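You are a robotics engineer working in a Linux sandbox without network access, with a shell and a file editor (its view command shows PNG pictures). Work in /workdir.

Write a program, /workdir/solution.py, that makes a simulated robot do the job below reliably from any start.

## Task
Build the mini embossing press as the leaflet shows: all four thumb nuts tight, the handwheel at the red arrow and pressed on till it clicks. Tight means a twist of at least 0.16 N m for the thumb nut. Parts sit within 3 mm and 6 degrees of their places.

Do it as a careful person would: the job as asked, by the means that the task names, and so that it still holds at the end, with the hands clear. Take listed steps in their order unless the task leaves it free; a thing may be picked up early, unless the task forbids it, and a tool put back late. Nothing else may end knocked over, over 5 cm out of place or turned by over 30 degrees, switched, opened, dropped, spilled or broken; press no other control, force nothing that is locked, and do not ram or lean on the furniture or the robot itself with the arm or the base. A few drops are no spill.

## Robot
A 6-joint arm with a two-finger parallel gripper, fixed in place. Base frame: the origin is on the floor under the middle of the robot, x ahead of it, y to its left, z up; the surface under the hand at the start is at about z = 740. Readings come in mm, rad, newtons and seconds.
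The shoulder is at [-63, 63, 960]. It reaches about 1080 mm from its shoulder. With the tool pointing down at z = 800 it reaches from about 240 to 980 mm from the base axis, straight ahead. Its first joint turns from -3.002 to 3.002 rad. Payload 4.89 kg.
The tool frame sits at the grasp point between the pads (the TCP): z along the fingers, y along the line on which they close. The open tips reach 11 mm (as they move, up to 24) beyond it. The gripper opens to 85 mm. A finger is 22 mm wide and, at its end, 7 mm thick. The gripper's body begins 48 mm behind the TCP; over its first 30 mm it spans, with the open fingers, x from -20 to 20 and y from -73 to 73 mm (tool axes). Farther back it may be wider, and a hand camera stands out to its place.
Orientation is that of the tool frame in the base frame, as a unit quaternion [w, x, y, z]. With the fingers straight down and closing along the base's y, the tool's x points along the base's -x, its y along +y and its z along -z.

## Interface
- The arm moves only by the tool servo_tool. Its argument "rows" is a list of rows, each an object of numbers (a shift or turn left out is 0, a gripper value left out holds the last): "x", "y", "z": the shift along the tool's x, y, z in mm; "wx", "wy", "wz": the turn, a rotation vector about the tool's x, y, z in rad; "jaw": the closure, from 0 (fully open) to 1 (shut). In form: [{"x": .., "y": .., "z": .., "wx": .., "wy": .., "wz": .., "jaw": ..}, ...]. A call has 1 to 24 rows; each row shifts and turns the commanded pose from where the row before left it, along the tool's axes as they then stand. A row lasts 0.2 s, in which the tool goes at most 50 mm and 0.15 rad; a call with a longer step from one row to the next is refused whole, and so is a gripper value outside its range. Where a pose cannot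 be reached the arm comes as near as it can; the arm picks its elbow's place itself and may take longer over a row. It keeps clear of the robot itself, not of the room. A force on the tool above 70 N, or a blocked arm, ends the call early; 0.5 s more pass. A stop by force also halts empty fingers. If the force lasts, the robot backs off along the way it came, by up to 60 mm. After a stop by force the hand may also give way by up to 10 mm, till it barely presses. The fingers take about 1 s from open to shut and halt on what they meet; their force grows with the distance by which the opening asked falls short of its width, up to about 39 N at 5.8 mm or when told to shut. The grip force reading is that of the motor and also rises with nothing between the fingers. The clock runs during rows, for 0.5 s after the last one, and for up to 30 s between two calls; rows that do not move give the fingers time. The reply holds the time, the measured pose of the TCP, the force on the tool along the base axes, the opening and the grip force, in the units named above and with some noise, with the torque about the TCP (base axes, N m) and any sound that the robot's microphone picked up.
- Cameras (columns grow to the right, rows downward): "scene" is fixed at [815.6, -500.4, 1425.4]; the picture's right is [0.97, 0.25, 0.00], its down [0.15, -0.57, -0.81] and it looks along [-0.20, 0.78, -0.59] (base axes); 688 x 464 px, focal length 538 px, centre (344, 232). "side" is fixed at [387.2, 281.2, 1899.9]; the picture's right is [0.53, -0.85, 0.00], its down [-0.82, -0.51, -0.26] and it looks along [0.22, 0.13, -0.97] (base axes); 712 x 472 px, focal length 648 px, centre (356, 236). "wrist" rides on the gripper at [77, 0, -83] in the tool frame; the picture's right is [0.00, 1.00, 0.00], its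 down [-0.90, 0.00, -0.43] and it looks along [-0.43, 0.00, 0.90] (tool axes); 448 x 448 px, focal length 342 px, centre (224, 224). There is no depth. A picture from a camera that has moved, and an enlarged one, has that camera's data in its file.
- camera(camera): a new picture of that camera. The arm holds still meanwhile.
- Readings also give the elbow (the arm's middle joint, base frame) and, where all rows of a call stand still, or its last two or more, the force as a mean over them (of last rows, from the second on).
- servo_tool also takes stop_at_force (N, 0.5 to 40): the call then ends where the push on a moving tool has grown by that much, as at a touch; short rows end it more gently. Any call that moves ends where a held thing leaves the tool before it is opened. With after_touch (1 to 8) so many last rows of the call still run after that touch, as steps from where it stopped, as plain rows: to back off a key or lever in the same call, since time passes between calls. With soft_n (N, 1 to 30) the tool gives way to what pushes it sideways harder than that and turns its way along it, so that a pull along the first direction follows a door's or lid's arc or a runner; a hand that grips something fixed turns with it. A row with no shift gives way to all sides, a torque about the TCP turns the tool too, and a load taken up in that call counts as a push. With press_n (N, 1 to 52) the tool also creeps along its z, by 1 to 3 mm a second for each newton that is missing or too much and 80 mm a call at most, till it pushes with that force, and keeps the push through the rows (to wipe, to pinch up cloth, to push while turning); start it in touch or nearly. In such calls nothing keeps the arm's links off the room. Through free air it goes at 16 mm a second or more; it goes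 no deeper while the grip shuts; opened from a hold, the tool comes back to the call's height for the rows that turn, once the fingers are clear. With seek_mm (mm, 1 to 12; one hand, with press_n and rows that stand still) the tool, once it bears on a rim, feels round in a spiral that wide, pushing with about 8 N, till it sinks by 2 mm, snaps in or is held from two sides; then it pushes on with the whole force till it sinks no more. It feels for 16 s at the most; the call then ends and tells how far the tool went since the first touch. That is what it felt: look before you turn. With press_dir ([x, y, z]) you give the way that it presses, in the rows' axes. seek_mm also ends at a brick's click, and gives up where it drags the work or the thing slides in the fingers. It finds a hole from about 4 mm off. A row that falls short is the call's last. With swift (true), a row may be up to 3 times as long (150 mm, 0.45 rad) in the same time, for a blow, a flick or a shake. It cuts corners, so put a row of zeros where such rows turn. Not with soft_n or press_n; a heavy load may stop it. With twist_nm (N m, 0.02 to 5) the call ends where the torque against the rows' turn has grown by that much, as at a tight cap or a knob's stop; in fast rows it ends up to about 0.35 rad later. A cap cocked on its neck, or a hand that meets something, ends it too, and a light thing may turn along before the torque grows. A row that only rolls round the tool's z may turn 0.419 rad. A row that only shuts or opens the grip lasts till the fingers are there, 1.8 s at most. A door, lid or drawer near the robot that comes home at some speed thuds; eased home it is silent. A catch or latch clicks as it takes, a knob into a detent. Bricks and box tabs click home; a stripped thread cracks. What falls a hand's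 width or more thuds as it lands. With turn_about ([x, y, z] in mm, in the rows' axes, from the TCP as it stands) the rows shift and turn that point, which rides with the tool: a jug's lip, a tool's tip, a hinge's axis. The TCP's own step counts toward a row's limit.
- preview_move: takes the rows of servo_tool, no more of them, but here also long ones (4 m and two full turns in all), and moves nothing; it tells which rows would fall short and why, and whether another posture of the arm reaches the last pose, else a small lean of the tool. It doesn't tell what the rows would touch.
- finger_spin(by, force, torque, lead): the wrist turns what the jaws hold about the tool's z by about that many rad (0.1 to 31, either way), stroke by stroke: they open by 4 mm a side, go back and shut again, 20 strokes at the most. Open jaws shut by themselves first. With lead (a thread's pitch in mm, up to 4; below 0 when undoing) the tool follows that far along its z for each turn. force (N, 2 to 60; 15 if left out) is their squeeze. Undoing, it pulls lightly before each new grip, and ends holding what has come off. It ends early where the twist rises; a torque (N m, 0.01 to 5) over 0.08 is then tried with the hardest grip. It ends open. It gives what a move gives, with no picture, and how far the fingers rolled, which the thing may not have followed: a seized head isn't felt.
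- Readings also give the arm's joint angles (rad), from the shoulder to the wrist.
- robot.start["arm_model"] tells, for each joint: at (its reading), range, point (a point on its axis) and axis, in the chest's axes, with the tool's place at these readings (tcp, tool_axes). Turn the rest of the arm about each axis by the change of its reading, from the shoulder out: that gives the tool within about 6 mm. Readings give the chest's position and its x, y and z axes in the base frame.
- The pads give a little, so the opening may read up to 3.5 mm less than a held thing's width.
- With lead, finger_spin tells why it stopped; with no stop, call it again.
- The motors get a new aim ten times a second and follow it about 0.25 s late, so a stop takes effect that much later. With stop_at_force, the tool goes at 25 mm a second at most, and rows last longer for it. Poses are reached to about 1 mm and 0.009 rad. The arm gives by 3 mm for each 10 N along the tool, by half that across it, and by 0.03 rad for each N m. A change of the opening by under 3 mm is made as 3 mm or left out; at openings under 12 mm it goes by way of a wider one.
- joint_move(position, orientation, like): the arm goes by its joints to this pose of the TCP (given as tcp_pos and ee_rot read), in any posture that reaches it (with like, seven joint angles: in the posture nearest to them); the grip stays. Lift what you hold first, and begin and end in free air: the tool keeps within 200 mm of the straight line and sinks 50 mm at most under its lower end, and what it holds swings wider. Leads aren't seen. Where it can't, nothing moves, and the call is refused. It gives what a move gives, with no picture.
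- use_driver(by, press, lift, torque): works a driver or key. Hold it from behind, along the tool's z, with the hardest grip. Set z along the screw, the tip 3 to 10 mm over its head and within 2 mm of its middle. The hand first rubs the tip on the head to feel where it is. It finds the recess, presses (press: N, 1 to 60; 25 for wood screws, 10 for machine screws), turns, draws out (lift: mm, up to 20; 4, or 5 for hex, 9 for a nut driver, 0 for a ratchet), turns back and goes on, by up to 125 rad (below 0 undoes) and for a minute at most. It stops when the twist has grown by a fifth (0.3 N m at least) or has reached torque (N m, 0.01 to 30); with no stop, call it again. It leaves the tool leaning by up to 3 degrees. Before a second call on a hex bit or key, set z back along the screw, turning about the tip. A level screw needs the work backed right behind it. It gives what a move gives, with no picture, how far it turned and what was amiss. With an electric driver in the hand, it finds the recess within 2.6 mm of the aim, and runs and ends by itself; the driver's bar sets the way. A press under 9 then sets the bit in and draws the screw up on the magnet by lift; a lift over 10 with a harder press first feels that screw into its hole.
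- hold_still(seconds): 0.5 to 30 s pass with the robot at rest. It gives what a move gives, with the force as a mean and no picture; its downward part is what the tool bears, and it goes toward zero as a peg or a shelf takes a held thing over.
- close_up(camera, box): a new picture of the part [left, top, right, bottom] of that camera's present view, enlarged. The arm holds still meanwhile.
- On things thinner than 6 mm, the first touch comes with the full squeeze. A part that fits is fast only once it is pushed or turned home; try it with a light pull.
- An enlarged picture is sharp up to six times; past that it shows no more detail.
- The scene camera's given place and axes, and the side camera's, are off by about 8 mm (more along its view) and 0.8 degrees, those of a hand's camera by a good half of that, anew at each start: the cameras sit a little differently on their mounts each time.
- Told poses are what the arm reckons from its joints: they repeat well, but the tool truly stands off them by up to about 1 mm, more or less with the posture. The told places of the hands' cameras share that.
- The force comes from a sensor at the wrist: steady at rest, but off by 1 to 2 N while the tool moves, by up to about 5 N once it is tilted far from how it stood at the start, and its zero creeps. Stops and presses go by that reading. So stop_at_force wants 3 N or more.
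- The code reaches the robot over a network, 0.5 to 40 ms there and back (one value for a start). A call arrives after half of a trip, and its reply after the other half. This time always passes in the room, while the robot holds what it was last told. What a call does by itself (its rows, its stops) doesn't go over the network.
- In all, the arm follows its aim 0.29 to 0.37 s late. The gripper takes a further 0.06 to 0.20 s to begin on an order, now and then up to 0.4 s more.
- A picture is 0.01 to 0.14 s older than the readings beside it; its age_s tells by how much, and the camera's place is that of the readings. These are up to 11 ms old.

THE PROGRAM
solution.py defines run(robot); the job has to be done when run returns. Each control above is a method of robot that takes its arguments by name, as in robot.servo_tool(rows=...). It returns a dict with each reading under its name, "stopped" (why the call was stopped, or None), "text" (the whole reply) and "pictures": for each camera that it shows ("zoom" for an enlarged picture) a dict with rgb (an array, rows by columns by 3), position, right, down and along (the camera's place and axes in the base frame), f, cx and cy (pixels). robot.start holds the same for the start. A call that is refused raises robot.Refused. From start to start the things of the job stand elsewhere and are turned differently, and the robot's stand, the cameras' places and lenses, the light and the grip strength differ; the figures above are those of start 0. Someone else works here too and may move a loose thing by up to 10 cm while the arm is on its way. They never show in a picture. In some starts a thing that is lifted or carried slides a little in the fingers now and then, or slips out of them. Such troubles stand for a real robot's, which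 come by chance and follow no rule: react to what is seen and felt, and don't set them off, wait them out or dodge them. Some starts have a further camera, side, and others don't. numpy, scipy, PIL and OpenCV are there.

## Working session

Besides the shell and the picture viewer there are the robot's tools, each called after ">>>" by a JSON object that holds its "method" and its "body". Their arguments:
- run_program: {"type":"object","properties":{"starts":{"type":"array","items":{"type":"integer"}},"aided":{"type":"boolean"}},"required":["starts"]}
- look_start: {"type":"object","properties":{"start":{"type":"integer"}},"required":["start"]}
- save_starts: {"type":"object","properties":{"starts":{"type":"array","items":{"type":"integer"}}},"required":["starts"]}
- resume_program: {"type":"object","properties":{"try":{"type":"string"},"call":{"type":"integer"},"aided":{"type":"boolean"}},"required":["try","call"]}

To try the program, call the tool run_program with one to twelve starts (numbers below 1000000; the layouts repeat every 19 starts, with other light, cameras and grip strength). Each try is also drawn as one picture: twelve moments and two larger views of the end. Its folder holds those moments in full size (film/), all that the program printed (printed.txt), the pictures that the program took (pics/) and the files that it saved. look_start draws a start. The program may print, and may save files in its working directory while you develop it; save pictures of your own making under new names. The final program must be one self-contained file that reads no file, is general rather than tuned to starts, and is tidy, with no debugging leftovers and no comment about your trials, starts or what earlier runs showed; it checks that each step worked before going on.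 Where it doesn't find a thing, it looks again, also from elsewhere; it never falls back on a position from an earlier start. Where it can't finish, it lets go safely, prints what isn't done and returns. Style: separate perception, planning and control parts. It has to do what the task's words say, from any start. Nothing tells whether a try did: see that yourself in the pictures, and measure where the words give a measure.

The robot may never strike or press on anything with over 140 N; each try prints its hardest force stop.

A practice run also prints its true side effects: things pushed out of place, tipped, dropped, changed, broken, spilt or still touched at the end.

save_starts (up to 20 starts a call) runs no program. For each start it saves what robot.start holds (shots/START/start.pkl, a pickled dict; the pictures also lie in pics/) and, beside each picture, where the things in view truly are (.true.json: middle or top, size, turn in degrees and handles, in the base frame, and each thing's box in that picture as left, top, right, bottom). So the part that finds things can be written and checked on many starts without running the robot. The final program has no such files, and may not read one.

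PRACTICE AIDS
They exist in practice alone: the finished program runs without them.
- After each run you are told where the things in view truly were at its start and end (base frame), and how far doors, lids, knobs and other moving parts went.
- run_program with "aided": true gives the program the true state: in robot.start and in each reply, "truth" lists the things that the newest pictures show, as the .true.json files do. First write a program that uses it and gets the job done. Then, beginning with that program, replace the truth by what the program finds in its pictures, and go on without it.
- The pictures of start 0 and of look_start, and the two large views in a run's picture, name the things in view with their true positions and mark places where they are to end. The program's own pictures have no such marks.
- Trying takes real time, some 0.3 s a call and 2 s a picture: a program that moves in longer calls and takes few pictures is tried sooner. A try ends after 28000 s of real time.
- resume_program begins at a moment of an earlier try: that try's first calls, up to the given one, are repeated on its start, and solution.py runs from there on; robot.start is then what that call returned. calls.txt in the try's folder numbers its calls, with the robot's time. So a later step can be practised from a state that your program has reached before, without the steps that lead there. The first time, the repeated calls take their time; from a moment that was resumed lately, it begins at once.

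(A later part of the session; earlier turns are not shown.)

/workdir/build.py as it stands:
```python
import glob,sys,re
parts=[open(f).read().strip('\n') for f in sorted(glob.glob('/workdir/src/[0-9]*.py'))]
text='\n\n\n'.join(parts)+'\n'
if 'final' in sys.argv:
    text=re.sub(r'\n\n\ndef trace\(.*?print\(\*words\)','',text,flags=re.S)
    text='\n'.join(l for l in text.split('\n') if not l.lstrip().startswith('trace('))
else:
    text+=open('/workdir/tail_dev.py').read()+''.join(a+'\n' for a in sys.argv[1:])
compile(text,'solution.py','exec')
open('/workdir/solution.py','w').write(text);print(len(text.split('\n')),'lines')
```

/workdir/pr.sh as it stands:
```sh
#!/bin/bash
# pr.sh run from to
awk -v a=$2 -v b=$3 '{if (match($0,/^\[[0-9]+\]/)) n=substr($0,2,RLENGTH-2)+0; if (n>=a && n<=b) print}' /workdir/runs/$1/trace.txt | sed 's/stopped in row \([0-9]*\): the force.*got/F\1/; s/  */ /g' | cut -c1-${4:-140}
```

```bash
cd /workdir && ./pr.sh 031_start120 264 360 200 | head -60
```

```text
[264] SNAP
[268] astray long drive roller [(array([561., 314., 760.]), array([-0. , 0.03, 1. ]), np.False_)]
[268] long drive roller [561. 314. 760.] [-0. -0. 1.] tilt 0 w 30 48 cost 16.7 put [241. 648. 754.]
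[271] recheck [-0.2 0.1 0.2 0. 0. 0. ] 0.88
[273] recheck [-0.1 0.5 0.2 -0. -0. -0.1] 0.92
[274] width 29.2 of 30
[277] hold [ 0.72 -0.56 -1.36 -0. 0.9 -0.34] 0.87
[281] hold [-0.17 -0.03 0.17 0. 0.02 0.08] 0.89
[283] stop: F9 [282.3 674. 771.8] [-0.8 -0.7 -2.8] 29.2
[286] SNAP
[291] long drive roller [229. 641. 754.] [-0. -0. 1.] tilt 0 w 30 48 cost 0.9 fit [ 0. 0. 50.]
[294] recheck [-0.1 -0.3 0.1 -0. 0. -0. ] 0.83
[296] recheck [-0.4 0.1 0.3 -0. 0. 0. ] 0.88
[297] width 29.2 of 30
[300] hold [-0.12 -0.36 -0.59 -0. 0.27 -0.14] 0.82
[307] hold [-0.1 -0.03 -0.26 -0. -0.53 -0.01] 0.85
[307] base 1411 [-0.15 -0.08 0.15 0.01 0.02 0.01] 0.82
[310] hold [ 0.14 -0.02 -0.02 0. 0.5 0.01] 0.92
[310] base 1478 [-0.05 0.02 0.06 -0.05 -0.01 0.03] 0.82
[312] stop: F4 [716. 414.1 805.7] [-1.2 -0.3 2.8] 29.2
[312] slide short 1.0 force [-1.2 -0.3 2.8] off [ 0.4 0.5 1. -0.1 0.3 -0.1]
[316] sits [-0.1 0.1 0.4 0. -0.2 -0.2] 0.84 base [-0.2 0.1 0.1 -0. ]
[316] == long drive roller done at 573.0
[316] SNAP
[321] feed table [849. 253. 778.] [-0. 0.01 1. ] tilt 1 w 51.9 70 cost 1.9 fit [ 0. -45. 16.]
[324] recheck [ 0.9 0.6 -0.1 0.4 -0.7 0.1] 0.92
[326] recheck [-0.2 -0.1 -0.5 -0.1 -0. -0.1] 0.84
[327] width 52.0 of 51.9
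[330] hold [-1.74 -0.15 0.5 -0.45 -0.33 0.09] 0.86
[334] hold [ 0.15 -0.07 -0.08 0.19 0.16 -0.04] 0.85
[334] base 1430 [-0.12 -0.31 0.26 -0.02 0.01 0.17] 0.84
[337] hold [ 0.04 -0.03 -0.01 0.01 0.04 0. ] 0.86
[337] base 962 [-0.02 0.05 0.13 -0.05 -0. 0.05] 0.78
[338] stop: F15 [676.6 437. 827.1] [-1.3 0. -1. ] 52.0
[339] hold [-0.02 -0.11 -0.06 0.15 -0.03 0.03] 0.88
[339] slide short 4.0 force [-1.3 0. -1. ] off [-0.2 0.4 10. -0.2 -0.4 -0.3]
[340] stop: stopped in row 2: it sank and bears again, or is held from two sides; the commanded pose is now the measured one [676.8 438.3 817.2] [-0.6 -0.5 4.2] 52.4
[340] slide short -5.9 force [-0.6 -0.5 4.2] off [-0. 0. 0.1 0. 0. 0. ]
[344] sits [-0.5 0.2 -0.2 -0. 0.2 -0.3] 0.91 base [ 0.2 -0.1 0.1 0.5]
[344] SNAP
[349] feed table [1052. 194. 769.] [ 0. -0. 1.] tilt 30 w 51.9 70 cost 13.5 put [816. 192. 747.]
[352] recheck [-0.2 -0.3 0.2 -0. 0.1 -0. ] 0.91
[354] recheck [-0.4 -0.1 -0.5 -0.1 0.4 -0. ] 0.77
[355] width 52.0 of 51.9
[358] hold [ 0.39 -0.23 0.78 -0.21 0.66 -0.03] 0.74
[360] hold [-0.17 -0.19 0.12 0.18 -0.05 -0.13] 0.78
```

View /workdir/runs/031_start120/film.png

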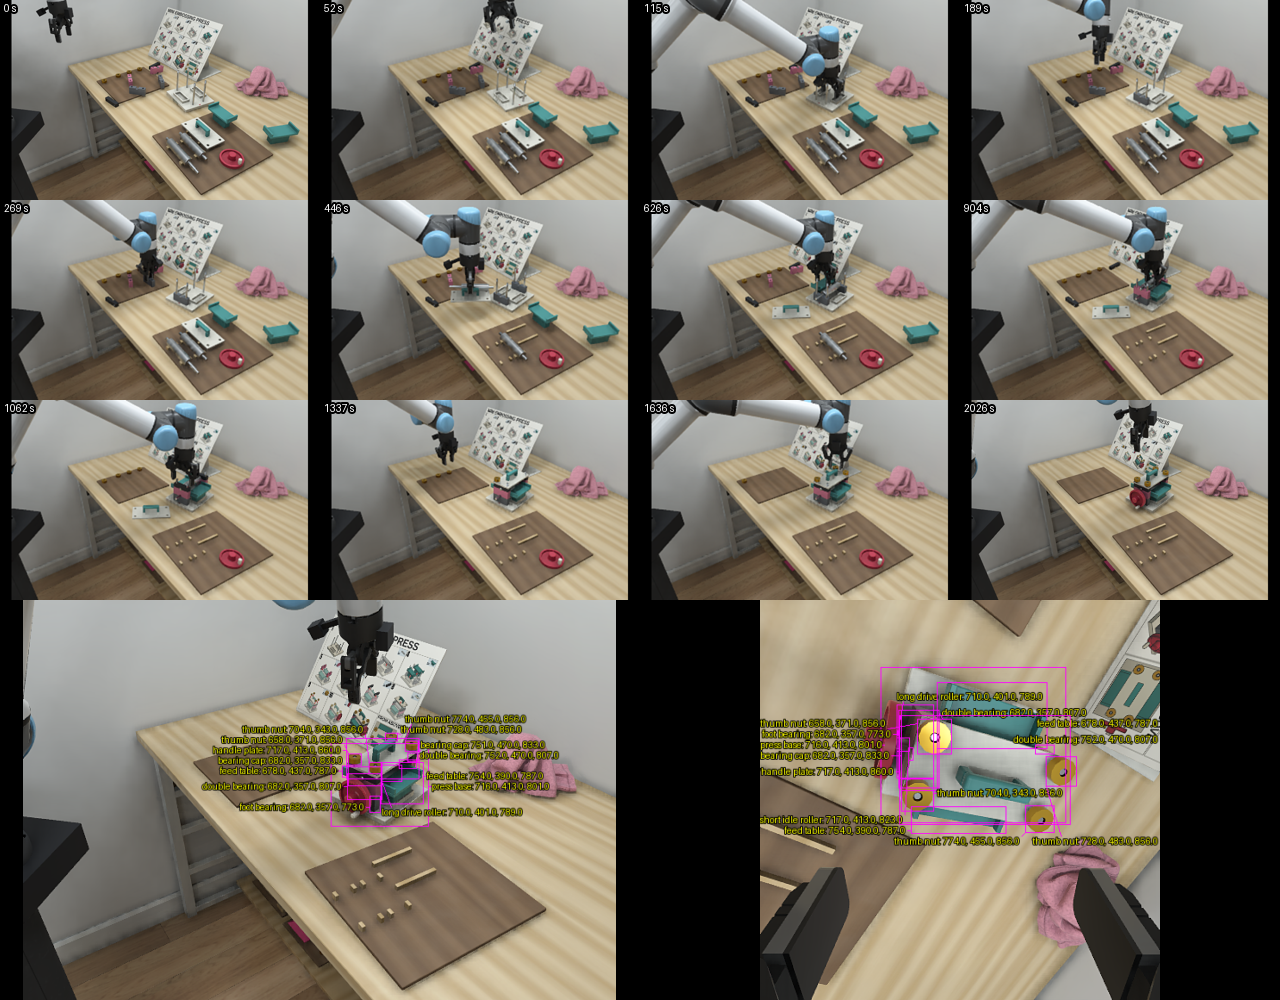

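```bash
cd /workdir && cp -r src old/src_031 && python build.py final && cat src/00_head.py src/10_shapes.py
```

```text
2457 lines
"""Builds the mini embossing press as its leaflet shows.

Parts of this file: models, perception, planning, control, and the job itself.
Lengths are in mm, angles in degrees unless named otherwise, poses are 4x4 matrices.
"""
import functools
import itertools
from dataclasses import dataclass, field

import cv2
import numpy as np
from scipy import ndimage
from scipy.spatial.transform import Rotation

X, Y, Z = AXES = np.eye(3)
inv = np.linalg.inv
norm = np.linalg.norm


def unit(vectors):
    return vectors / np.maximum(norm(vectors, axis=-1, keepdims=True), 1e-9)


def frame(turn=AXES, place=(0, 0, 0)):
    pose = np.eye(4)
    pose[:3, :3], pose[:3, 3] = turn, place
    return pose


def about(axis, degrees):
    return Rotation.from_rotvec(np.radians(degrees) * np.asarray(axis, float)).as_matrix()


def turn_of(matrix):
    """The rotation vector of a rotation or pose, in degrees."""
    return np.degrees(Rotation.from_matrix(matrix[:3, :3]).as_rotvec())


def heading_of(vector):
    return np.degrees(np.arctan2(vector[1], vector[0]))


def towards(heading):
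    return np.array([np.cos(np.radians(heading)), np.sin(np.radians(heading)), 0.0])


def apply(pose, points):
    return np.asarray(points, float) @ pose[:3, :3].T + pose[:3, 3]


def shifted(pose, by):
    return frame(pose[:3, :3], pose[:3, 3] + by)


def nudged(pose, step):
    """The pose shifted by step[:3] and turned about its own origin by step[3:], in outer axes."""
    return frame(Rotation.from_rotvec(np.radians(step[3:])).as_matrix() @ pose[:3, :3], pose[:3, 3] + step[:3])


def step_between(start, end):
    """The step that nudges one pose to another."""
    return np.r_[end[:3, 3] - start[:3, 3], turn_of(end[:3, :3] @ start[:3, :3].T)]


def pointing_down(heading, pitch=0.0):
    """Tool axes with the camera behind the heading; a positive pitch raises the camera."""
    return about(Z, heading) @ np.diag([-1.0, 1.0, -1.0]) @ about(Y, pitch)


class Setback(Exception):
    """A step did not work; it may be tried again after a new look, first of all around the place."""

    def __init__(self, text, place=None):
        super().__init__(text)
        self.place = place


def trace(*words, level=1):
    if globals().get("TRACE", 0) >= level:
        print(*words)
# ======================================================================================
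# Models
# ======================================================================================

class Shape:
    """A rigid thing as convex bodies, with samples along the edges that show in a picture.

    An edge sample has a centre, a tangent, a rounding radius and the normals of the two faces
    that meet there. The side of a rod counts as four fully rounded edges.
    """

    def __init__(self, spacing=3.0):
        self.spacing = spacing
        self.bodies, self.corners, self.samples = [], [], []

    def edge(self, centres, tangents, first, second, length, radius=0.0):
        columns = [np.broadcast_to(v, centres.shape) for v in (centres, tangents, first, second)]
        self.samples.append(np.column_stack(columns + [np.full((len(centres), 2), (radius, length / len(centres)))]))

    def line(self, start, end, first, second, radius=0.0):
        start, run = np.array(start, float), np.subtract(end, start)
        count = max(2, int(norm(run) / self.spacing + 0.37))
        self.edge(start + np.outer((np.arange(count) + 0.5) / count, run), run / norm(run), first, second,
                  norm(run), radius)

    def arc(self, centre, axis, radius, hole=False, span=(0, 360), bevel=0.0):
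        """The round edge of a face with this normal; its angles start from the next axis."""
        first = np.roll(np.abs(axis), 1)
        length = radius * np.radians(span[1] - span[0])
        count = max(int((span[1] - span[0]) / 18), int(length / self.spacing + 0.37))
        angles = np.radians(span[0] + (span[1] - span[0]) * (np.arange(count) + 0.5) / count)
        outward = np.outer(np.cos(angles), first) + np.outer(np.sin(angles), np.roll(first, 1))
        points, tangents, side = centre + radius * outward, np.cross(axis, outward), -outward if hole else outward
        if bevel:
            points = points - 0.3 * unit(axis + side)
            self.edge(points - bevel * side, tangents, axis, unit(axis + side), length, 0.3)
            self.edge(points - bevel * axis, tangents, unit(axis + side), side, length, 0.3)
        else:
            self.edge(points, tangents, axis, side, length)

    def polygon(self, corners, normal, hole=False):
        """The straight edges around a face, or around a hole in it."""
        corners = np.array(corners, float)
        for start, end in zip(corners, np.roll(corners, 1, axis=0)):
            side = np.cross(end - start, normal) / norm(end - start)
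            side *= np.sign(side @ (start - corners.mean(0))) * (-1 if hole else 1)
            self.line(start, end, normal, side)

    def body(self, normals, corners, rounding=0.0):
        self.corners.append(np.array(corners, float))
        self.bodies.append(np.column_stack([normals, 0.3 * rounding - (self.corners[-1] @ normals.T).max(0)]))

    def box(self, xs, ys, zs, rounding=0.0, edges=True, solid=True):
        limits = np.sort([xs, ys, zs], axis=1)
        if solid:
            self.body(np.r_[AXES, -AXES], list(itertools.product(*limits)), rounding)
        centre, half = limits.mean(1), np.ptp(limits, axis=1) / 2 - rounding
        for k, a, b in itertools.product(range(3 if edges else 0), (-1, 1), (-1, 1)):
            first, second = a * AXES[k - 1], b * AXES[k - 2]
            middle, along = centre + (first + second) * half, AXES[k] * half
            self.line(middle - along, middle + along, first, second, rounding)

    def prism(self, axis, ends, section):
        """A body without edges along one of the axes, with this convex section in the two next axes."""
        section = cv2.convexHull(np.array(section, np.float32))[:, 0] @ [np.roll(axis, 1), np.roll(axis, 2)]
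        normals = unit(np.cross(section - np.roll(section, 1, axis=0), axis))
        self.body(np.r_[normals, [axis, -axis]], [corner + end * axis for end in ends for corner in section])

    def rod(self, centre, axis, radius, ends, bevels=(0, 0), edges=True, solid=True):
        ring = np.array([about(axis, 30 * k) @ np.roll(axis, 1) for k in range(12)])
        start, end = (centre + axis * end for end in ends)
        if solid:
            self.body(np.r_[ring @ about(axis, 15), [axis, -axis]], np.r_[start + radius * ring, end + radius * ring],
                      1.5 * max(bevels))
        if edges:
            self.arc(start, -axis, radius, bevel=bevels[0])
            self.arc(end, axis, radius, bevel=bevels[1])
            for k in range(0, 12, 3):
                self.line(start + bevels[0] * axis, end - bevels[1] * axis, ring[k], ring[k - 3], radius)

    def finish(self):
        self.samples = np.concatenate(self.samples or [np.zeros((0, 14))])
        self.solid = Solid(self.bodies)
        self.hull = np.concatenate(self.corners)
        self.middle = (self.hull.min(0) + self.hull.max(0)) / 2
        self.radius = norm(self.hull - self.middle, axis=1).max()
        return self

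    def carrying(self, other, pose):
        """This shape with another on it, whose edges count for less as it has some play."""
        shape, added = Shape(), other.samples[::2].copy()
        added[:, :12] = (added[:, :12].reshape(-1, 3) @ pose[:3, :3].T).reshape(-1, 12) + np.r_[pose[:3, 3], np.zeros(9)]
        added[:, 13] *= 0.8
        shape.samples, shape.bodies = [self.samples, added], self.bodies + other.solid.moved(pose)
        shape.corners = self.corners + [apply(pose, corners) for corners in other.corners]
        return shape.finish()

    def skin(self):
        """Points all over the surface; they lie closer together on small bodies."""
        points = list(self.corners)
        for planes, corners in zip(self.bodies, self.corners):
            low, high = corners.min(0), corners.max(0)
            spacing = np.clip(np.sort(high - low)[1] / 5, 4, 12)
            grid = np.array(list(itertools.product(*map(np.linspace, low, high, ((high - low) / spacing + 2).astype(int)))))
            grid = grid[abs((grid @ planes[:, :3].T + planes[:, 3]).max(1)) < 0.6 * spacing]
            for _ in range(3):
                heights = grid @ planes[:, :3].T + planes[:, 3]
                grid = grid - heights.max(1)[:, None] * planes[heights.argmax(1), :3]
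            points.append(grid)
        points = np.concatenate(points)
        return points[self.solid.distance(points) > -1]


class Solid:
    """A union of convex bodies, each a set of planes with outward normals."""

    def __init__(self, bodies):
        self.bodies = list(bodies)
        self.planes = np.concatenate(self.bodies).astype(np.float32)
        self.starts = np.cumsum([0] + [len(planes) for planes in self.bodies[:-1]])

    def moved(self, pose, grown=0.0):
        return [planes @ inv(pose) - [0, 0, 0, grown] for planes in self.bodies]

    def heights(self, points):
        return self.planes[:, :3] @ np.asarray(points, np.float32).T + self.planes[:, 3:]

    def distance(self, points):
        """A lower bound on each point's distance; negative inside."""
        return np.maximum.reduceat(self.heights(points), self.starts).min(0)

    def hides(self, points, eye):
        """Whether a body lies between each point and the eye."""
        here, there = self.heights(points), self.heights([eye])
        with np.errstate(divide="ignore", invalid="ignore"):
            crossing = here / (here - there)
        enter = np.where(here > 0, np.where(there > 0, 2, crossing), 0)
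        leave = np.where((there > 0) & (here <= 0), crossing, 1)
        return (np.maximum.reduceat(enter, self.starts) < np.minimum.reduceat(leave, self.starts)).any(0)


POSTS = np.array([(x, y, 0) for x in (-66, 66) for y in (-27, 27)], float)


def base_shape():
    """The slab with its two sockets, four posts and the arrow, which points along x."""
    shape = Shape()
    shape.box((-85, 85), (-75, 75), (0, 16), 3.0)
    shape.samples = [edge for edge in shape.samples if edge[:, 2].max() > 8]
    for y in (-45, 45):
        shape.box((-40.05, 40.05), (y - 18.05, y + 18.05), (16, 28), solid=False)
        for side in (-1, 1):
            shape.box((side * 35.3, side * 40.05), (y - 18.05, y + 18.05), (16, 28), edges=False)
            shape.box((-35.3, 35.3), (y + side * 13.3, y + side * 18.05), (16, 28), edges=False)
        shape.polygon([(a * 35.3, y + b * 13.3, 28) for a, b in ((1, 1), (-1, 1), (-1, -1), (1, -1))], Z, True)
    for post in POSTS:
        shape.rod(post, Z, 3.93, (16, 119))
        shape.rod(post, Z, 3.0, (119, 121.35))
    shape.polygon([(77, -7, 16.05), (77, 7, 16.05), (83, 0, 16.05)], Z, True)
    return shape.finish()


def block_shape(half, notches):
    """A bearing block of this half height, notched on top (1) or beneath (-1)."""
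    shape, x, y, notch = Shape(2.5), 8.87, 37.85, 6.6
    shape.box((-x, x), (-y, y), (-half, half), edges=False)
    for a, b in itertools.product((-1, 1), repeat=2):
        shape.line((a * x, b * y, -half), (a * x, b * y, half), a * X, b * Y)
        shape.line((-x, a * y, b * half), (x, a * y, b * half), a * Y, b * Z)
        shape.arc((0, a * 27, b * half), b * Z, 4.77, hole=True)
        for end in (-1, 1):
            shape.line((a * x, end * notch * (b in notches), b * half), (a * x, end * y, b * half), a * X, b * Z)
        if b in notches:
            shape.line((-x, a * notch, b * half), (x, a * notch, b * half), -a * Y, b * Z)
            shape.arc((a * x, 0, b * half), a * X, notch, hole=True, span=(90 + 90 * b, 270 + 90 * b))
    return shape.finish()


def roller_shape(long):
    """A barrel along x with its two journals; the long roller's shaft for the wheel points along x."""
    shape = Shape()
    shape.rod(0, X, 15, (-55.8, 55.8), (1, 1))
    shape.rod(0, X, 5.95, (-76, -55.8), (1, 0))
    shape.rod(0, X, 5.95, (55.8, 92 if long else 76), (0, 0 if long else 1))
    if long:
        shape.rod(0, X, 4.9, (92, 106), (0, 1))
    return shape.finish()


def feed_shape():
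    """A foot, the table on it, and a guide at each end."""
    shape = Shape()
    shape.box((-35, 35), (-13, 13), (0, 41), 0.8)
    shape.box((-50, 50), (-25.95, 25.95), (41, 48), 0.8)
    for side in (-1, 1):
        shape.box((side * 48, side * 54), (-25.95, 25.95), (41, 61), 0.8)
    return shape.finish()


def plate_shape():
    """The plate with its four holes and its handle."""
    shape = Shape()
    shape.box((-78, 78), (-40, 40), (0, 6))
    shape.samples = [edge for edge in shape.samples if edge[:, 2].min() > 5]
    for post in POSTS:
        shape.arc(post + 6 * Z, Z, 4.75, hole=True)
    shape.box((-33.5, 33.5), (-7.8, 7.8), (28, 37.3), 3)
    for side in (-1, 1):
        shape.box((side * 25, side * 33.5), (-6, 6), (6, 28), edges=False)
    return shape.finish()


def nut_shape():
    """A twelve-sided head on a round collar."""
    shape, radius, low, high = Shape(1.7), 13.55, -3.55, 7.5
    shape.rod(0, Z, radius, (low, high), edges=False)
    for height, normal in ((low, -Z), (high, Z)):
        shape.polygon([radius * towards(30 * k) + height * Z for k in range(12)], normal)
    for k in range(12):
        corner = (radius - 0.1) * towards(30 * k)
        shape.line(corner + low * Z, corner + high * Z, towards(30 * k - 15), towards(30 * k + 15), 0.1)
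    shape.rod(0, Z, 7.9, (-high, low))
    shape.arc(high * Z, Z, 4.22, hole=True)
    shape.arc(-high * Z, -Z, 4.22, hole=True)
    return shape.finish()


def wheel_shape():
    """A disc with a raised rim, a hub and a crank pin."""
    shape = Shape()
    shape.rod(0, Z, 40, (0, 11), (0, 0.9), solid=False)
    shape.rod(0, Z, 39, (0, 3.5), edges=False)
    for heading in range(0, 360, 30):
        shape.prism(Z, (0, 10.7), [radius * towards(heading + k)[:2] for radius in (35.3, 39.7) for k in (0, 30)])
    shape.arc(11 * Z, Z, 34, hole=True)
    shape.rod(0, Z, 12, (3.5, 27), (0, 1.9))
    shape.rod(33 * X, Z, 6, (11, 33.5), edges=False)
    for heading in range(0, 360, 90):
        shape.line((33, 0, 18), (33, 0, 31), towards(heading), towards(heading + 90), 6)
    return shape.finish()


FULL_OPENING = 85.2


def tip_reach(width):
    """How far the finger tips stand beyond the TCP at this opening."""
    return np.sqrt(57.15 ** 2 - (width / 2 - 4.9) ** 2) - 32.55


@functools.lru_cache(maxsize=64)
def hand_shape(width, whole=True):
    """The gripper in the tool frame: the whole of it with its camera, or as much as that camera sees."""
    shape, tip, half = Shape(), tip_reach(width), width / 2
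    widest = 61 + 0.28 * half
    links = {
        11: [(half, tip), (half + 7, tip), (half + 8, tip - 38), (half, tip - 38)],
        8: [(half + 6, tip - 3), (half + 14, tip - 7), (half + 15, tip - 38), (half + 6, tip - 38)],
        13.5: [(half + 1, tip - 36), (half + 17, tip - 36), (half + 32, tip - 54), (widest, -72), (widest, -98),
               (30, -98), (half + 1, tip - 54)],
        19.5: [(half + 2, tip - 47), (half + 8, tip - 44), (half + 15, tip - 50), (21, -88), (7, -82)],
    }
    for side, (breadth, section) in itertools.product((1, -1), links.items()):
        shape.prism(X, (-breadth, breadth), np.multiply([side, 1], section))
    shape.box((-20, 20), (-42, 42), (-92, -48), edges=False)
    if whole:
        shape.rod(0, Z, 39, (-175, -72), edges=False)
        shape.box((-56, -30), (-18, 18), (-122, -78), edges=False)
        shape.box((30, 101), (-15, 15), (-120, -75), edges=False)
    return shape.finish()
```

```bash
cd /workdir && cat src/12_kinds.py src/20_views.py src/22_fit.py
```

```text
@dataclass
class Grip:
    """A way to take a part, in its own axes. The fingers close along a line through the anchor, reach beyond it
    by the depth, and come from above or leaning about that line. With a slide, they hold it nearer a pad's corner."""
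    anchor: tuple
    across: np.ndarray
    width: float
    depth: float
    cost: float = 0.0
    leans: tuple = tuple(range(-180, 180, 15))
    slide: float = 0.0


@dataclass
class Seat:
    """How a part goes on: its places in the base's axes, the way it comes from, and distances along that way at
    which it first meets its guides, is looked at first and last, and is let go; it is aimed somewhat beyond."""
    places: tuple
    meets: float
    looks: tuple
    let_go: float = 0.0
    beyond: float = 3.0
    way: np.ndarray = field(default_factory=lambda: Z)
    turns: tuple = None
    steepest: float = 32.0


@dataclass(eq=False)
class Kind:
    """A kind of part. It is spotted by its hue, may rest with any of the ups on top, and looks alike after some turns.

    It may lie on a stand of some height. Some of it must show the tint. A shiny part's rim mirrors any colour.
    """
    name: str
    shape: Shape
    hue: tuple
    colours: tuple
    grips: list
    seat: Seat = None
    ups: tuple = (Z,)
    alike: tuple = (AXES,)
    mark: tuple = None
    axis: np.ndarray = None
    stand: float = 0.0
    shiny: bool = False
    tint: tuple = None


def block_grips(height, depths):
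    flat = [Grip((0, y, 0), X, 17.75, depth, abs(y) / 8 + k) for y in (0, -14, 14) for k, depth in enumerate(depths)]
    ends = [Grip((0, 0, 0), Y, 75.7, depth, 1.5 + k / 2) for k, depth in enumerate((4.5, 2, -2))]
    return flat + ends + [Grip((0, y, 0), Z, height, depth, 4) for y in (0, -20, 20) for depth in (3, -2)]


HALF_TURN = (AXES, about(Z, 180))
TWELFTHS = tuple(about(Z, heading) for heading in range(0, 360, 30))
NOT_GROUND, GREY, DARK_GREY = ("neutral", "rosy", "teal", "brass"), ("neutral",), ("neutral", "black")
ROLLS = tuple(about(X, angle) for angle in (0, -12, 12))
ROLLER_GRIPS = ([Grip((x, 0, 0), roll @ Y, 30, depth, abs(x) / 8, (0,))
                 for x in (0, -15, 15, -32, 32, -48, 48) for roll, depth in zip(ROLLS, (7, 5, 5))]
                + [Grip((x, 0, 0), Y, 11.9, 4, 10, (0,)) for x in (-69, 69)])
FEED_GRIPS = ([Grip((x, 0, 44.5), Y, 51.9, 3.5, abs(x) / 12) for x in (0, -15, 15, -30, 30, -42, 42)]
              + [Grip((x, y, 55), X, 6, depth, 5, tuple(range(-55, 56, 10)))
                 for x in (-51, 51) for y in (0, -10, 10) for depth in (4, 0, -4)]
              + [Grip((x, y, 44.5), Z, 7, 3, 6) for x in (0, -25, 25) for y in (-21, 21)]
              + [Grip((0, 0, 20), X, 70, 4, 4), Grip((0, 0, 15), Y, 26, 5, 3)])
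NUT_GRIPS = ([Grip((0, 0, 2), towards(heading), 26.2, depth, k)
              for heading in range(15, 180, 30) for k, depth in enumerate((4, 1, -2))]
             + [Grip((0, 0, 2), towards(heading), 26.2, -1, 2, (135 * side,), -5 * side)
                for heading in range(15, 180, 30) for side in (1, -1)])

BASE = Kind("base", base_shape(), NOT_GROUND, NOT_GROUND, [Grip((0, 0, 22), Y, 63.4, 3, 0, (-8, 8))],
            mark=((79, 0, 16), "rosy", 180))
FOOT = Kind("foot bearing", block_shape(16.95, (1,)), GREY, DARK_GREY, block_grips(33.9, (-2, -6)),
            Seat(((66, 0, 33), (-66, 0, 33)), 105.4, (148, 113)), (Z, X, -Z, Y), HALF_TURN, tint=("dark",))
LONG = Kind("long drive roller", roller_shape(True), GREY, GREY, ROLLER_GRIPS, Seat(((0, 0, 49.7),), 12, (100, 30), turns=ROLLS),
            axis=X, shiny=True)
FEED = Kind("feed table", feed_shape(), ("teal",), ("teal",), FEED_GRIPS,
            Seat(((0, 45, 16), (0, -45, 16)), 12, (120, 24), 6, 0), (Z, -Z, unit(Y + 0.32 * Z), unit(X + 0.46 * Z)), HALF_TURN)
DOUBLE = Kind("double bearing", block_shape(16.95, (1, -1)), ("rosy",), ("rosy",), block_grips(33.9, (-3, -6)),
              Seat(((66, 0, 67), (-66, 0, 67)), 71.4, (114, 79)), (Z, X, Y), HALF_TURN + (about(X, 180), about(Y, 180)))
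IDLE = Kind("short idle roller", roller_shape(False), GREY, GREY, ROLLER_GRIPS,
            Seat(((0, 0, 84),), 12, (67, 30), turns=tuple(turn @ roll for turn in HALF_TURN for roll in ROLLS)),
            alike=HALF_TURN, axis=X, shiny=True)
CAP = Kind("bearing cap", block_shape(9, (-1,)), GREY, DARK_GREY, block_grips(18, (4, 1)),
           Seat(((66, 0, 93), (-66, 0, 93)), 37.4, (80, 45)), (Z, X, -Z), HALF_TURN, tint=("dark",))
PLATE = Kind("handle plate", plate_shape(), ("cream",), ("neutral", "teal"),
             [Grip((0, 0, 32), Y, 15.6, 12, 0, (-30, -15, 0, 15, 30))], Seat(((0, 0, 102),), 19.4, (63, 28)),
             alike=HALF_TURN, stand=10)
NUT = Kind("thumb nut", nut_shape(), ("brass",), ("brass",),
           NUT_GRIPS, Seat(tuple(POSTS + 116 * Z), 12.9, (70, 35), 7, steepest=5), (Z, towards(15), -Z), TWELFTHS, axis=Z)
WHEEL = Kind("handwheel", wheel_shape(), ("rosy",), ("rosy", "neutral"),
             [Grip((0, 0, 19), towards(heading), 23.6, 7, 0, (-30, 30)) for heading in range(0, 180, 30)],
             Seat(((91.5, 0, 49.4),), 15, (75, 40), 0, 3, X, tuple(about(Y, 90) @ turn for turn in TWELFTHS), 61),
             mark=((33, 0, 28), "neutral", 5), axis=Z)
HANDLE_GRIP = Grip((0, 0, 134), Y, 15.6, 12, 0, (0,))

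ORDER = (FOOT, LONG, FEED, DOUBLE, IDLE, CAP, PLATE, NUT, WHEEL)
COVERS = {LONG: DOUBLE, FEED: PLATE, IDLE: CAP}
LOOKALIKES = ((PLATE,), (WHEEL,), (FEED,), (IDLE, LONG), (DOUBLE,), (FOOT, CAP), (NUT,))
TABLE_HEIGHT, MAT_THICKNESS = 740.0, 8.0
THREAD_PITCH, NUT_TORQUE = 1.25, 0.25


@dataclass(eq=False)
class Thing:
    kind: Kind
    pose: np.ndarray
    shape: Shape = None

    def __post_init__(self):
        self.shape = self.shape or self.kind.shape

    @property
    def centre(self):
        return apply(self.pose, self.shape.middle)


def spun_towards(pose, axis, wanted):
    """The pose turned about its own axis till it is as near as can be to the wanted orientation."""
    x, y, z, w = Rotation.from_matrix(pose[:3, :3].T @ wanted[:3, :3]).as_quat()
    return pose @ frame(about(axis, 2 * np.degrees(np.arctan2(axis @ [x, y, z], w))))
# ======================================================================================
# Perception
# ======================================================================================

def camera_pose(picture):
    axes = Rotation.from_matrix(np.column_stack([picture[name] for name in ("right", "down", "along")]))
    return frame(axes.as_matrix(), picture["position"])


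def sample(image, pixels, border=cv2.BORDER_REPLICATE):
    return cv2.remap(image, pixels.astype(np.float32), None, cv2.INTER_LINEAR, borderMode=border)


def rising(values, low, high):
    return np.clip((values - low) / (high - low), 0, 1)


def log_colours(rgb):
    """Redness, yellowness and brightness as logarithms, so that exposure only shifts the last."""
    red, green, blue = np.moveaxis(np.log(cv2.GaussianBlur(np.asarray(rgb, np.float32), (0, 0), 0.7) + 4), -1, 0)
    return red - green, green - blue, green


def colour_cast(pictures):
    """How far the camera's rendering of the pale wooden table is off its colour in white light."""
    red, yellow, light = np.concatenate([np.reshape(log_colours(p["rgb"]), (3, -1)) for p in pictures], axis=1)
    wood = (abs(red - 0.15) < 0.2) & (yellow < 0.55) & (light > 4)
    wood &= abs(yellow - np.percentile(yellow[wood], 88) + 0.03) < 0.075
    wood &= light >= np.percentile(light[wood], 55)
    return np.array([np.median(red[wood]) - 0.15, np.median(yellow[wood]) - 0.25])


@dataclass
class Calibration:
    """What is known about one camera beyond its told data."""
    error: np.ndarray = field(default_factory=frame)
    cast: tuple = (0.0, 0.0)


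class View:
    """A picture with its camera, and the hand and its load that stand in front of it."""

    def __init__(self, picture, calibration, tool=None, width=FULL_OPENING, load=None):
        self.rgb = np.asarray(picture["rgb"], np.float32)
        self.told, self.calibration = camera_pose(picture), calibration
        self.focal, self.centre = picture["f"], np.array([picture["cx"], picture["cy"]]) - 0.5
        self.size = np.array(self.rgb.shape[1::-1])
        self.tool, self.known = tool, {}
        self.hand = hand_shape(round(width, 1), whole=False)
        if load:
            self.hand = self.hand.carrying(load.shape, load.pose)

    @property
    def pose(self):
        return self.told @ self.calibration.error

    @property
    def eye(self):
        return self.pose[:3, 3]

    def project(self, points):
        pose = self.pose
        local = (points - pose[:3, 3]) @ pose[:3, :3]
        return local[..., :2] / np.maximum(local[..., 2:], 1.0) * self.focal + self.centre

    def scale(self, point):
        """Pixels to the millimetre at that point."""
        return self.focal / max((point - self.eye) @ self.pose[:3, 2], 1.0)

    def inside(self, pixels, border=4):
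        return ((pixels > border) & (pixels < self.size - 1 - border)).all(-1)

    def silhouette(self, shape, pose, grown=0):
        mask = np.zeros(self.rgb.shape[:2], np.uint8)
        for corners in shape.corners:
            pixels = np.clip(self.project(apply(pose, corners)), -9000, 9000)
            cv2.fillConvexPoly(mask, cv2.convexHull(np.round(pixels).astype(np.int32)), 1)
        return cv2.dilate(mask, np.ones((2 * int(grown) + 1,) * 2, np.uint8))

    def clear(self):
        """1 where the hand does not block the view."""
        if self.tool is None:
            return np.ones(self.rgb.shape[:2], np.float32)
        return 1 - self.silhouette(self.hand, self.tool, 4).astype(np.float32)

    def hand_bodies(self):
        return [] if self.tool is None else self.hand.solid.moved(self.tool, 0.8)

    def likeness(self, *colours):
        """For each pixel, from 0 to 1, how like one of the named colours it is."""
        if colours not in self.known:
            red, yellow, light = log_colours(self.rgb)
            red, yellow = red - np.float32(self.calibration.cast[0]), yellow - np.float32(self.calibration.cast[1])
            rosy = rising(red - yellow, 0.15, 0.35)
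            brass = rising(yellow - red, 0.2, 0.3) * rising(yellow, 0.2, 0.3)
            plain = rising(red, -0.2, -0.1) * (1 - rosy) * (1 - brass)
            warm = plain * rising(yellow, 0.12, 0.19)
            brown = rising(red - 0.4 * yellow, 0.08, 0.11)
            ground = (light + 0.65 * brown)[warm > 0.9]
            light = light - (np.median(ground) if len(ground) > 200 else np.percentile(light, 70))
            black = rising(light + 0.55 * brown, -0.7, -0.9)
            brown = rising(brown + rising(light, -0.2, -0.6), 0.9, 1.5)
            neutral = plain * np.minimum(rising(yellow, 0.2, 0.12), rising(red + yellow, 0.37, 0.27))
            table = dict(wood=warm * (1 - brown), mat=warm * brown, neutral=neutral, rosy=rosy,
                         cream=neutral * rising(light, -0.45, -0.25), dark=neutral * rising(light, -0.15, -0.35),
                         teal=rising(red, -0.08, -0.2), brass=brass, black=black)
            self.known[colours] = np.minimum(sum(table[name] for name in colours), 1).astype(np.float32)
        return self.known[colours]


@dataclass
class Outline:
    """The visible edge samples of a thing in one view."""
    view: View
    points: np.ndarray
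    pixels: np.ndarray
    normals: np.ndarray
    gains: np.ndarray
    weights: np.ndarray
    rim: np.ndarray
    index: np.ndarray

    def slopes(self, origin):
        """How far each sample moves along its normal, in pixels, per unit of a nudge about the origin."""
        return np.column_stack([self.gains, np.radians(np.cross(self.points - origin, self.gains))])


def outline(shape, pose, view, blockers=(), stride=1):
    samples = shape.samples[::stride]
    eye = apply(inv(pose), view.eye)
    sight = unit(eye - samples[:, :3])
    facing = np.einsum("nij,nj->ni", samples[:, 6:12].reshape(-1, 2, 3), sight)
    rim = facing.min(1) < 0
    index = np.flatnonzero((facing.max(1) > 0) & (rim | (samples[:, 12] == 0) | (samples[:, 12] > 0.2) & (samples[:, 12] < 1.2)))
    samples, sight, rim, facing = samples[index], sight[index], rim[index], facing[index]
    tangents, bulge = samples[:, 3:6], unit(samples[:, 6:9] + samples[:, 9:12])
    across = np.cross(tangents, sight)
    weights = samples[:, 13] * stride * norm(across, axis=1)
    across = unit(across) * np.where((across * bulge).sum(1) < 0, -1, 1)[:, None]
    local = samples[:, :3] + samples[:, 12:13] * np.where(rim[:, None], across, bulge)
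    points = apply(pose, local)
    pixels = view.project(points)
    seen = view.inside(pixels) & ~shape.solid.hides(local + 0.3 * (across * rim[:, None] + bulge) + sight, eye)
    blockers = view.hand_bodies() + list(blockers)
    if blockers and seen.any():
        seen[seen] = ~Solid(blockers).hides(points[seen] + 2 * sight[seen] @ pose[:3, :3].T, view.eye)
    points, pixels, turn = points[seen], pixels[seen], pose[:3, :3]
    along = unit(view.project(points + 0.1 * tangents[seen] @ turn.T) - pixels)
    normals = along[:, ::-1] * [1, -1]
    gains = np.column_stack([((view.project(points + 0.01 * a) - pixels) * normals).sum(1) for a in AXES]) * 100
    sign = np.where((gains * (across[seen] @ turn.T)).sum(1) < 0, -1, 1)[:, None]
    weights = weights * np.where(rim | (samples[:, 12] == 0), 1, 0.3)
    return Outline(view, points, pixels, normals * sign, gains * sign, weights[seen], rim[seen],
                   index[seen] * stride)


def find_edges(line, reach, gate=None):
    """For each sample the nearby edge's offset along the normal, in pixels, and how clear it is."""
    steps = np.arange(-np.ceil(reach) - 3, np.ceil(reach) + 3.1, 0.5)
    places = line.pixels[:, None] + steps[:, None] * line.normals[:, None]
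    sideways = line.normals[:, None, ::-1] * [1, -1]
    profile = sum(sample(line.view.rgb, places + k * sideways) for k in (-1, 0, 1)) / 3
    slope = norm(ndimage.gaussian_filter1d(profile, 1.0, axis=1, order=1), axis=2) * 2
    level = profile.mean(2)[:, 1:-1]
    left, middle, right = slope[:, :-2], slope[:, 1:-1], slope[:, 2:]
    peak = (middle > left) & (middle >= right)
    offsets = steps[1:-1] + 0.25 * (left - right) / np.minimum(left - 2 * middle + right, -1e-6)
    contrast = middle / (2.0 + 0.025 * level)
    clarity = peak * contrast ** 2 / (1 + contrast ** 2) * np.sqrt(middle / (middle.max(1, keepdims=True) + 1e-6))
    if gate is not None:
        clarity *= 0.25 + 0.75 * sample(gate, places[:, 1:-1] - 2.5 * line.normals[:, None])
    best = np.arange(len(slope)), (clarity * np.exp(-(steps[1:-1] / reach) ** 2)).argmax(1)
    return np.where(peak[best], offsets[best], 0), clarity[best]
@dataclass
class Fit:
    """A fitted pose, the length of the edges that should show, and the share of it that does."""
    pose: np.ndarray
    covariance: np.ndarray
    length: float
    support: float


def equations(shape, pose, view, reach, blockers=(), colours=None, slack=(0.15, 0.03)):
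    """Normal equations for the nudge that lays the shape's edges on the picture's, and how well they lie now.

    The slack (mm, degrees) is how far the view as a whole may be off.
    """
    line = outline(shape, pose, view, blockers)
    if len(line.points) < 4:
        return np.zeros((6, 6)), np.zeros(6), 0.0, 0.0
    scale = np.median(norm(line.gains, axis=1))
    reach = max(reach * scale, 1.5)
    offsets, clarity = find_edges(line, reach, view.likeness(*colours) if colours else None)
    noise = np.hypot(0.45, 0.2 * scale)
    weights = line.weights / 3 * clarity / (1 + (offsets / max(noise, 0.45 * reach)) ** 2) ** 2 / noise ** 2
    slopes = line.slopes(pose[:3, 3])
    matrix, vector = slopes.T @ (slopes * weights[:, None]), slopes.T @ (weights * offsets)
    damping = inv(np.eye(6) + matrix * np.repeat(slack, 3) ** 2)
    hits = line.weights @ (clarity * np.exp(-0.5 * (offsets / (1.5 * noise)) ** 2))
    return damping @ matrix, damping @ vector, hits, line.weights.sum()


def refine(shape, pose, views, doubt, prior=None, blockers=(), colours=None, reaches=(2.0, 1.5, 1.0, 0.7, 0.7)):
    """Gauss-Newton fit of the edges; doubt is a 6x6 root of the covariance about the prior."""
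    prior, stiffness = pose if prior is None else prior, inv(doubt @ doubt.T)
    for reach in reaches:
        matrix, vector, hits, total = map(sum, zip(*(equations(shape, pose, v, reach, blockers, colours) for v in views)))
        covariance = inv(matrix + stiffness)
        pose = nudged(pose, covariance @ (vector + stiffness @ step_between(pose, prior)))
    return Fit(pose, covariance, total, hits / max(total, 1.0))


class Relief:
    """How strongly edges of each direction, with a thing's colour on their inner side, show around a place."""

    TURNS = 16

    def __init__(self, view, centre, radius, colours, detail=1.2):
        self.view, self.maps = view, {}
        scale = view.scale(centre)
        self.zoom = min(1.0, detail / scale)
        middle = view.project(centre)
        self.corner = np.clip(middle - 1.3 * scale * radius, 0, view.size - 16).astype(int)
        end = np.clip(middle + 1.3 * scale * radius, self.corner + 16, view.size).astype(int)
        self.scale = scale * self.zoom

        def cut(image):
            image = image[self.corner[1]:end[1], self.corner[0]:end[0]]
            return cv2.resize(image, None, fx=self.zoom, fy=self.zoom, interpolation=cv2.INTER_AREA)

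        image = cv2.GaussianBlur(np.log(cut(view.rgb) + 25), (0, 0), 0.6)
        dx, dy = cv2.Sobel(image, -1, 1, 0, scale=1 / 8), cv2.Sobel(image, -1, 0, 1, scale=1 / 8)
        xx, yy, xy = (dx * dx).sum(2), (dy * dy).sum(2), (dx * dy).sum(2)
        power, angle = xx + yy, 0.5 * np.arctan2(2 * xy, xx - yy)
        normal = np.dstack([np.cos(angle), np.sin(angle)])
        grid = np.dstack(np.mgrid[:len(power), :power.shape[1]][::-1])
        ridge = (power >= sample(power, grid + normal)) & (power > sample(power, grid - normal))
        clarity = ridge * power / (power + 0.03 ** 2 + 4 * np.percentile(power, 30)) * cut(view.clear)
        gate = cut(view.likeness(*colours)) if colours else np.ones_like(power)
        turns = (np.arange(self.TURNS) * 2 * np.pi / self.TURNS).astype(np.float32)
        facing = np.cos(angle[..., None] - turns)
        gates = [(clarity * (0.1 + 0.9 * sample(gate, grid - side * normal)))[..., None] for side in (1.8, -1.8)]
        self.sharp = (np.square(np.square(np.square(facing))) * np.where(facing > 0, *gates)).astype(np.float32)

    def rate(self, line, pose, poses, blur):
        """For each of the poses, the length of the outline (taken at pose) that lies on edges, less a toll."""
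        if blur not in self.maps:
            sigma = max(blur * self.scale, 0.8)
            spread = np.minimum(cv2.GaussianBlur(self.sharp, (0, 0), sigma) * (2.4 * sigma), 1)
            self.maps[blur] = np.pad(spread, ((1, 1), (1, 1), (0, 0)), constant_values=0.15)
        maps = self.maps[blur]
        local = np.column_stack([apply(inv(pose), line.points), np.ones(len(line.points))]).astype(np.float32)
        seen = ((inv(self.view.pose) @ poses)[:, :3].reshape(-1, 4).astype(np.float32) @ local.T).reshape(len(poses), 3, -1)
        factor = np.float32(self.view.focal * self.zoom) / np.maximum(seen[:, 2], 1)
        offset = ((self.view.centre + 0.5 - self.corner) * self.zoom + 1).astype(np.float32)
        column, row = (np.clip(seen[:, k] * factor + offset[k], 0, maps.shape[1 - k] - 1).astype(np.int32) for k in (0, 1))
        turn = np.round(np.arctan2(line.normals[:, 1], line.normals[:, 0]) * self.TURNS / (2 * np.pi)).astype(np.int32)
        hits = maps.ravel().take((row * maps.shape[1] + column) * self.TURNS + turn % self.TURNS)
        return (hits - 0.25) @ line.weights.astype(np.float32)


def nudged_many(pose, steps):
    poses = np.tile(pose, (len(steps), 1, 1))
    poses[:, :3, :3] = Rotation.from_rotvec(np.radians(steps[:, 3:])).as_matrix() @ pose[:3, :3]
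    poses[:, :3, 3] += steps[:, :3]
    return poses


def search(shape, pose, reliefs, doubt, blockers=(), blurs=(3.0, 1.5, 0.8)):
    """Narrows a cloud of poses, drawn from the doubt, down to the one that suits the edges best."""
    random = np.random.default_rng(0)
    prior, mean, root, whiten = pose, np.zeros(6), doubt, inv(doubt)
    stride = 1 + len(shape.samples) // 450
    for blur in blurs:
        lines = [outline(shape, pose, relief.view, blockers, stride) for relief in reliefs]
        toll = 0.006 * sum(line.weights.sum() for line in lines)
        for _ in range(3):
            steps = mean + random.standard_normal((300, 6)) @ root.T
            poses = nudged_many(prior, steps)
            scores = sum(relief.rate(line, pose, poses, blur) for relief, line in zip(reliefs, lines) if len(line.points))
            best = steps[np.argsort(toll * np.square(steps @ whiten.T).sum(1) - scores)[:24]]
            mean = best[:10].mean(0)
            root = np.linalg.cholesky(np.cov(best.T) + 0.25 * root @ root.T)
        pose = nudged(prior, mean)
    return pose


def calibrate(sightings, calibration):
    """Finds the hand camera's mounting error and a level thing's pose, which it returns.

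    A sighting is a view, the thing's pose in that camera's axes, and its covariance.
    """
    pose = sightings[0][0].pose @ sightings[0][1]
    stiffness = np.diag(np.array([99, 99, 99, 0.05, 0.05, 99, 6, 6, 10, 0.6, 0.6, 0.6]) ** -2.0)
    for tolerance in (999, 999, 30, 10, 5, 5, 5):
        level = np.degrees(np.cross(pose[:3, 2], Z))
        matrix, vector = stiffness.copy(), stiffness @ np.r_[0, 0, 0, level, step_between(calibration.error, frame())]
        for view, seen, covariance in sightings:
            miss, weight = step_between(pose, view.pose @ seen), inv(covariance)
            weight = weight / (1 + miss @ weight @ miss / tolerance ** 2)
            turn = view.told[:3, :3]
            swing = np.radians(np.cross(turn.T, pose[:3, 3] - view.eye).T)
            link = np.column_stack([np.eye(6), -np.block([[turn, swing], [0 * turn, turn]])])
            matrix, vector = matrix + link.T @ weight @ link, vector + link.T @ weight @ miss
        step = np.linalg.solve(matrix, vector)
        pose, calibration.error = nudged(pose, step[:6]), nudged(calibration.error, step[6:])
    return pose
```

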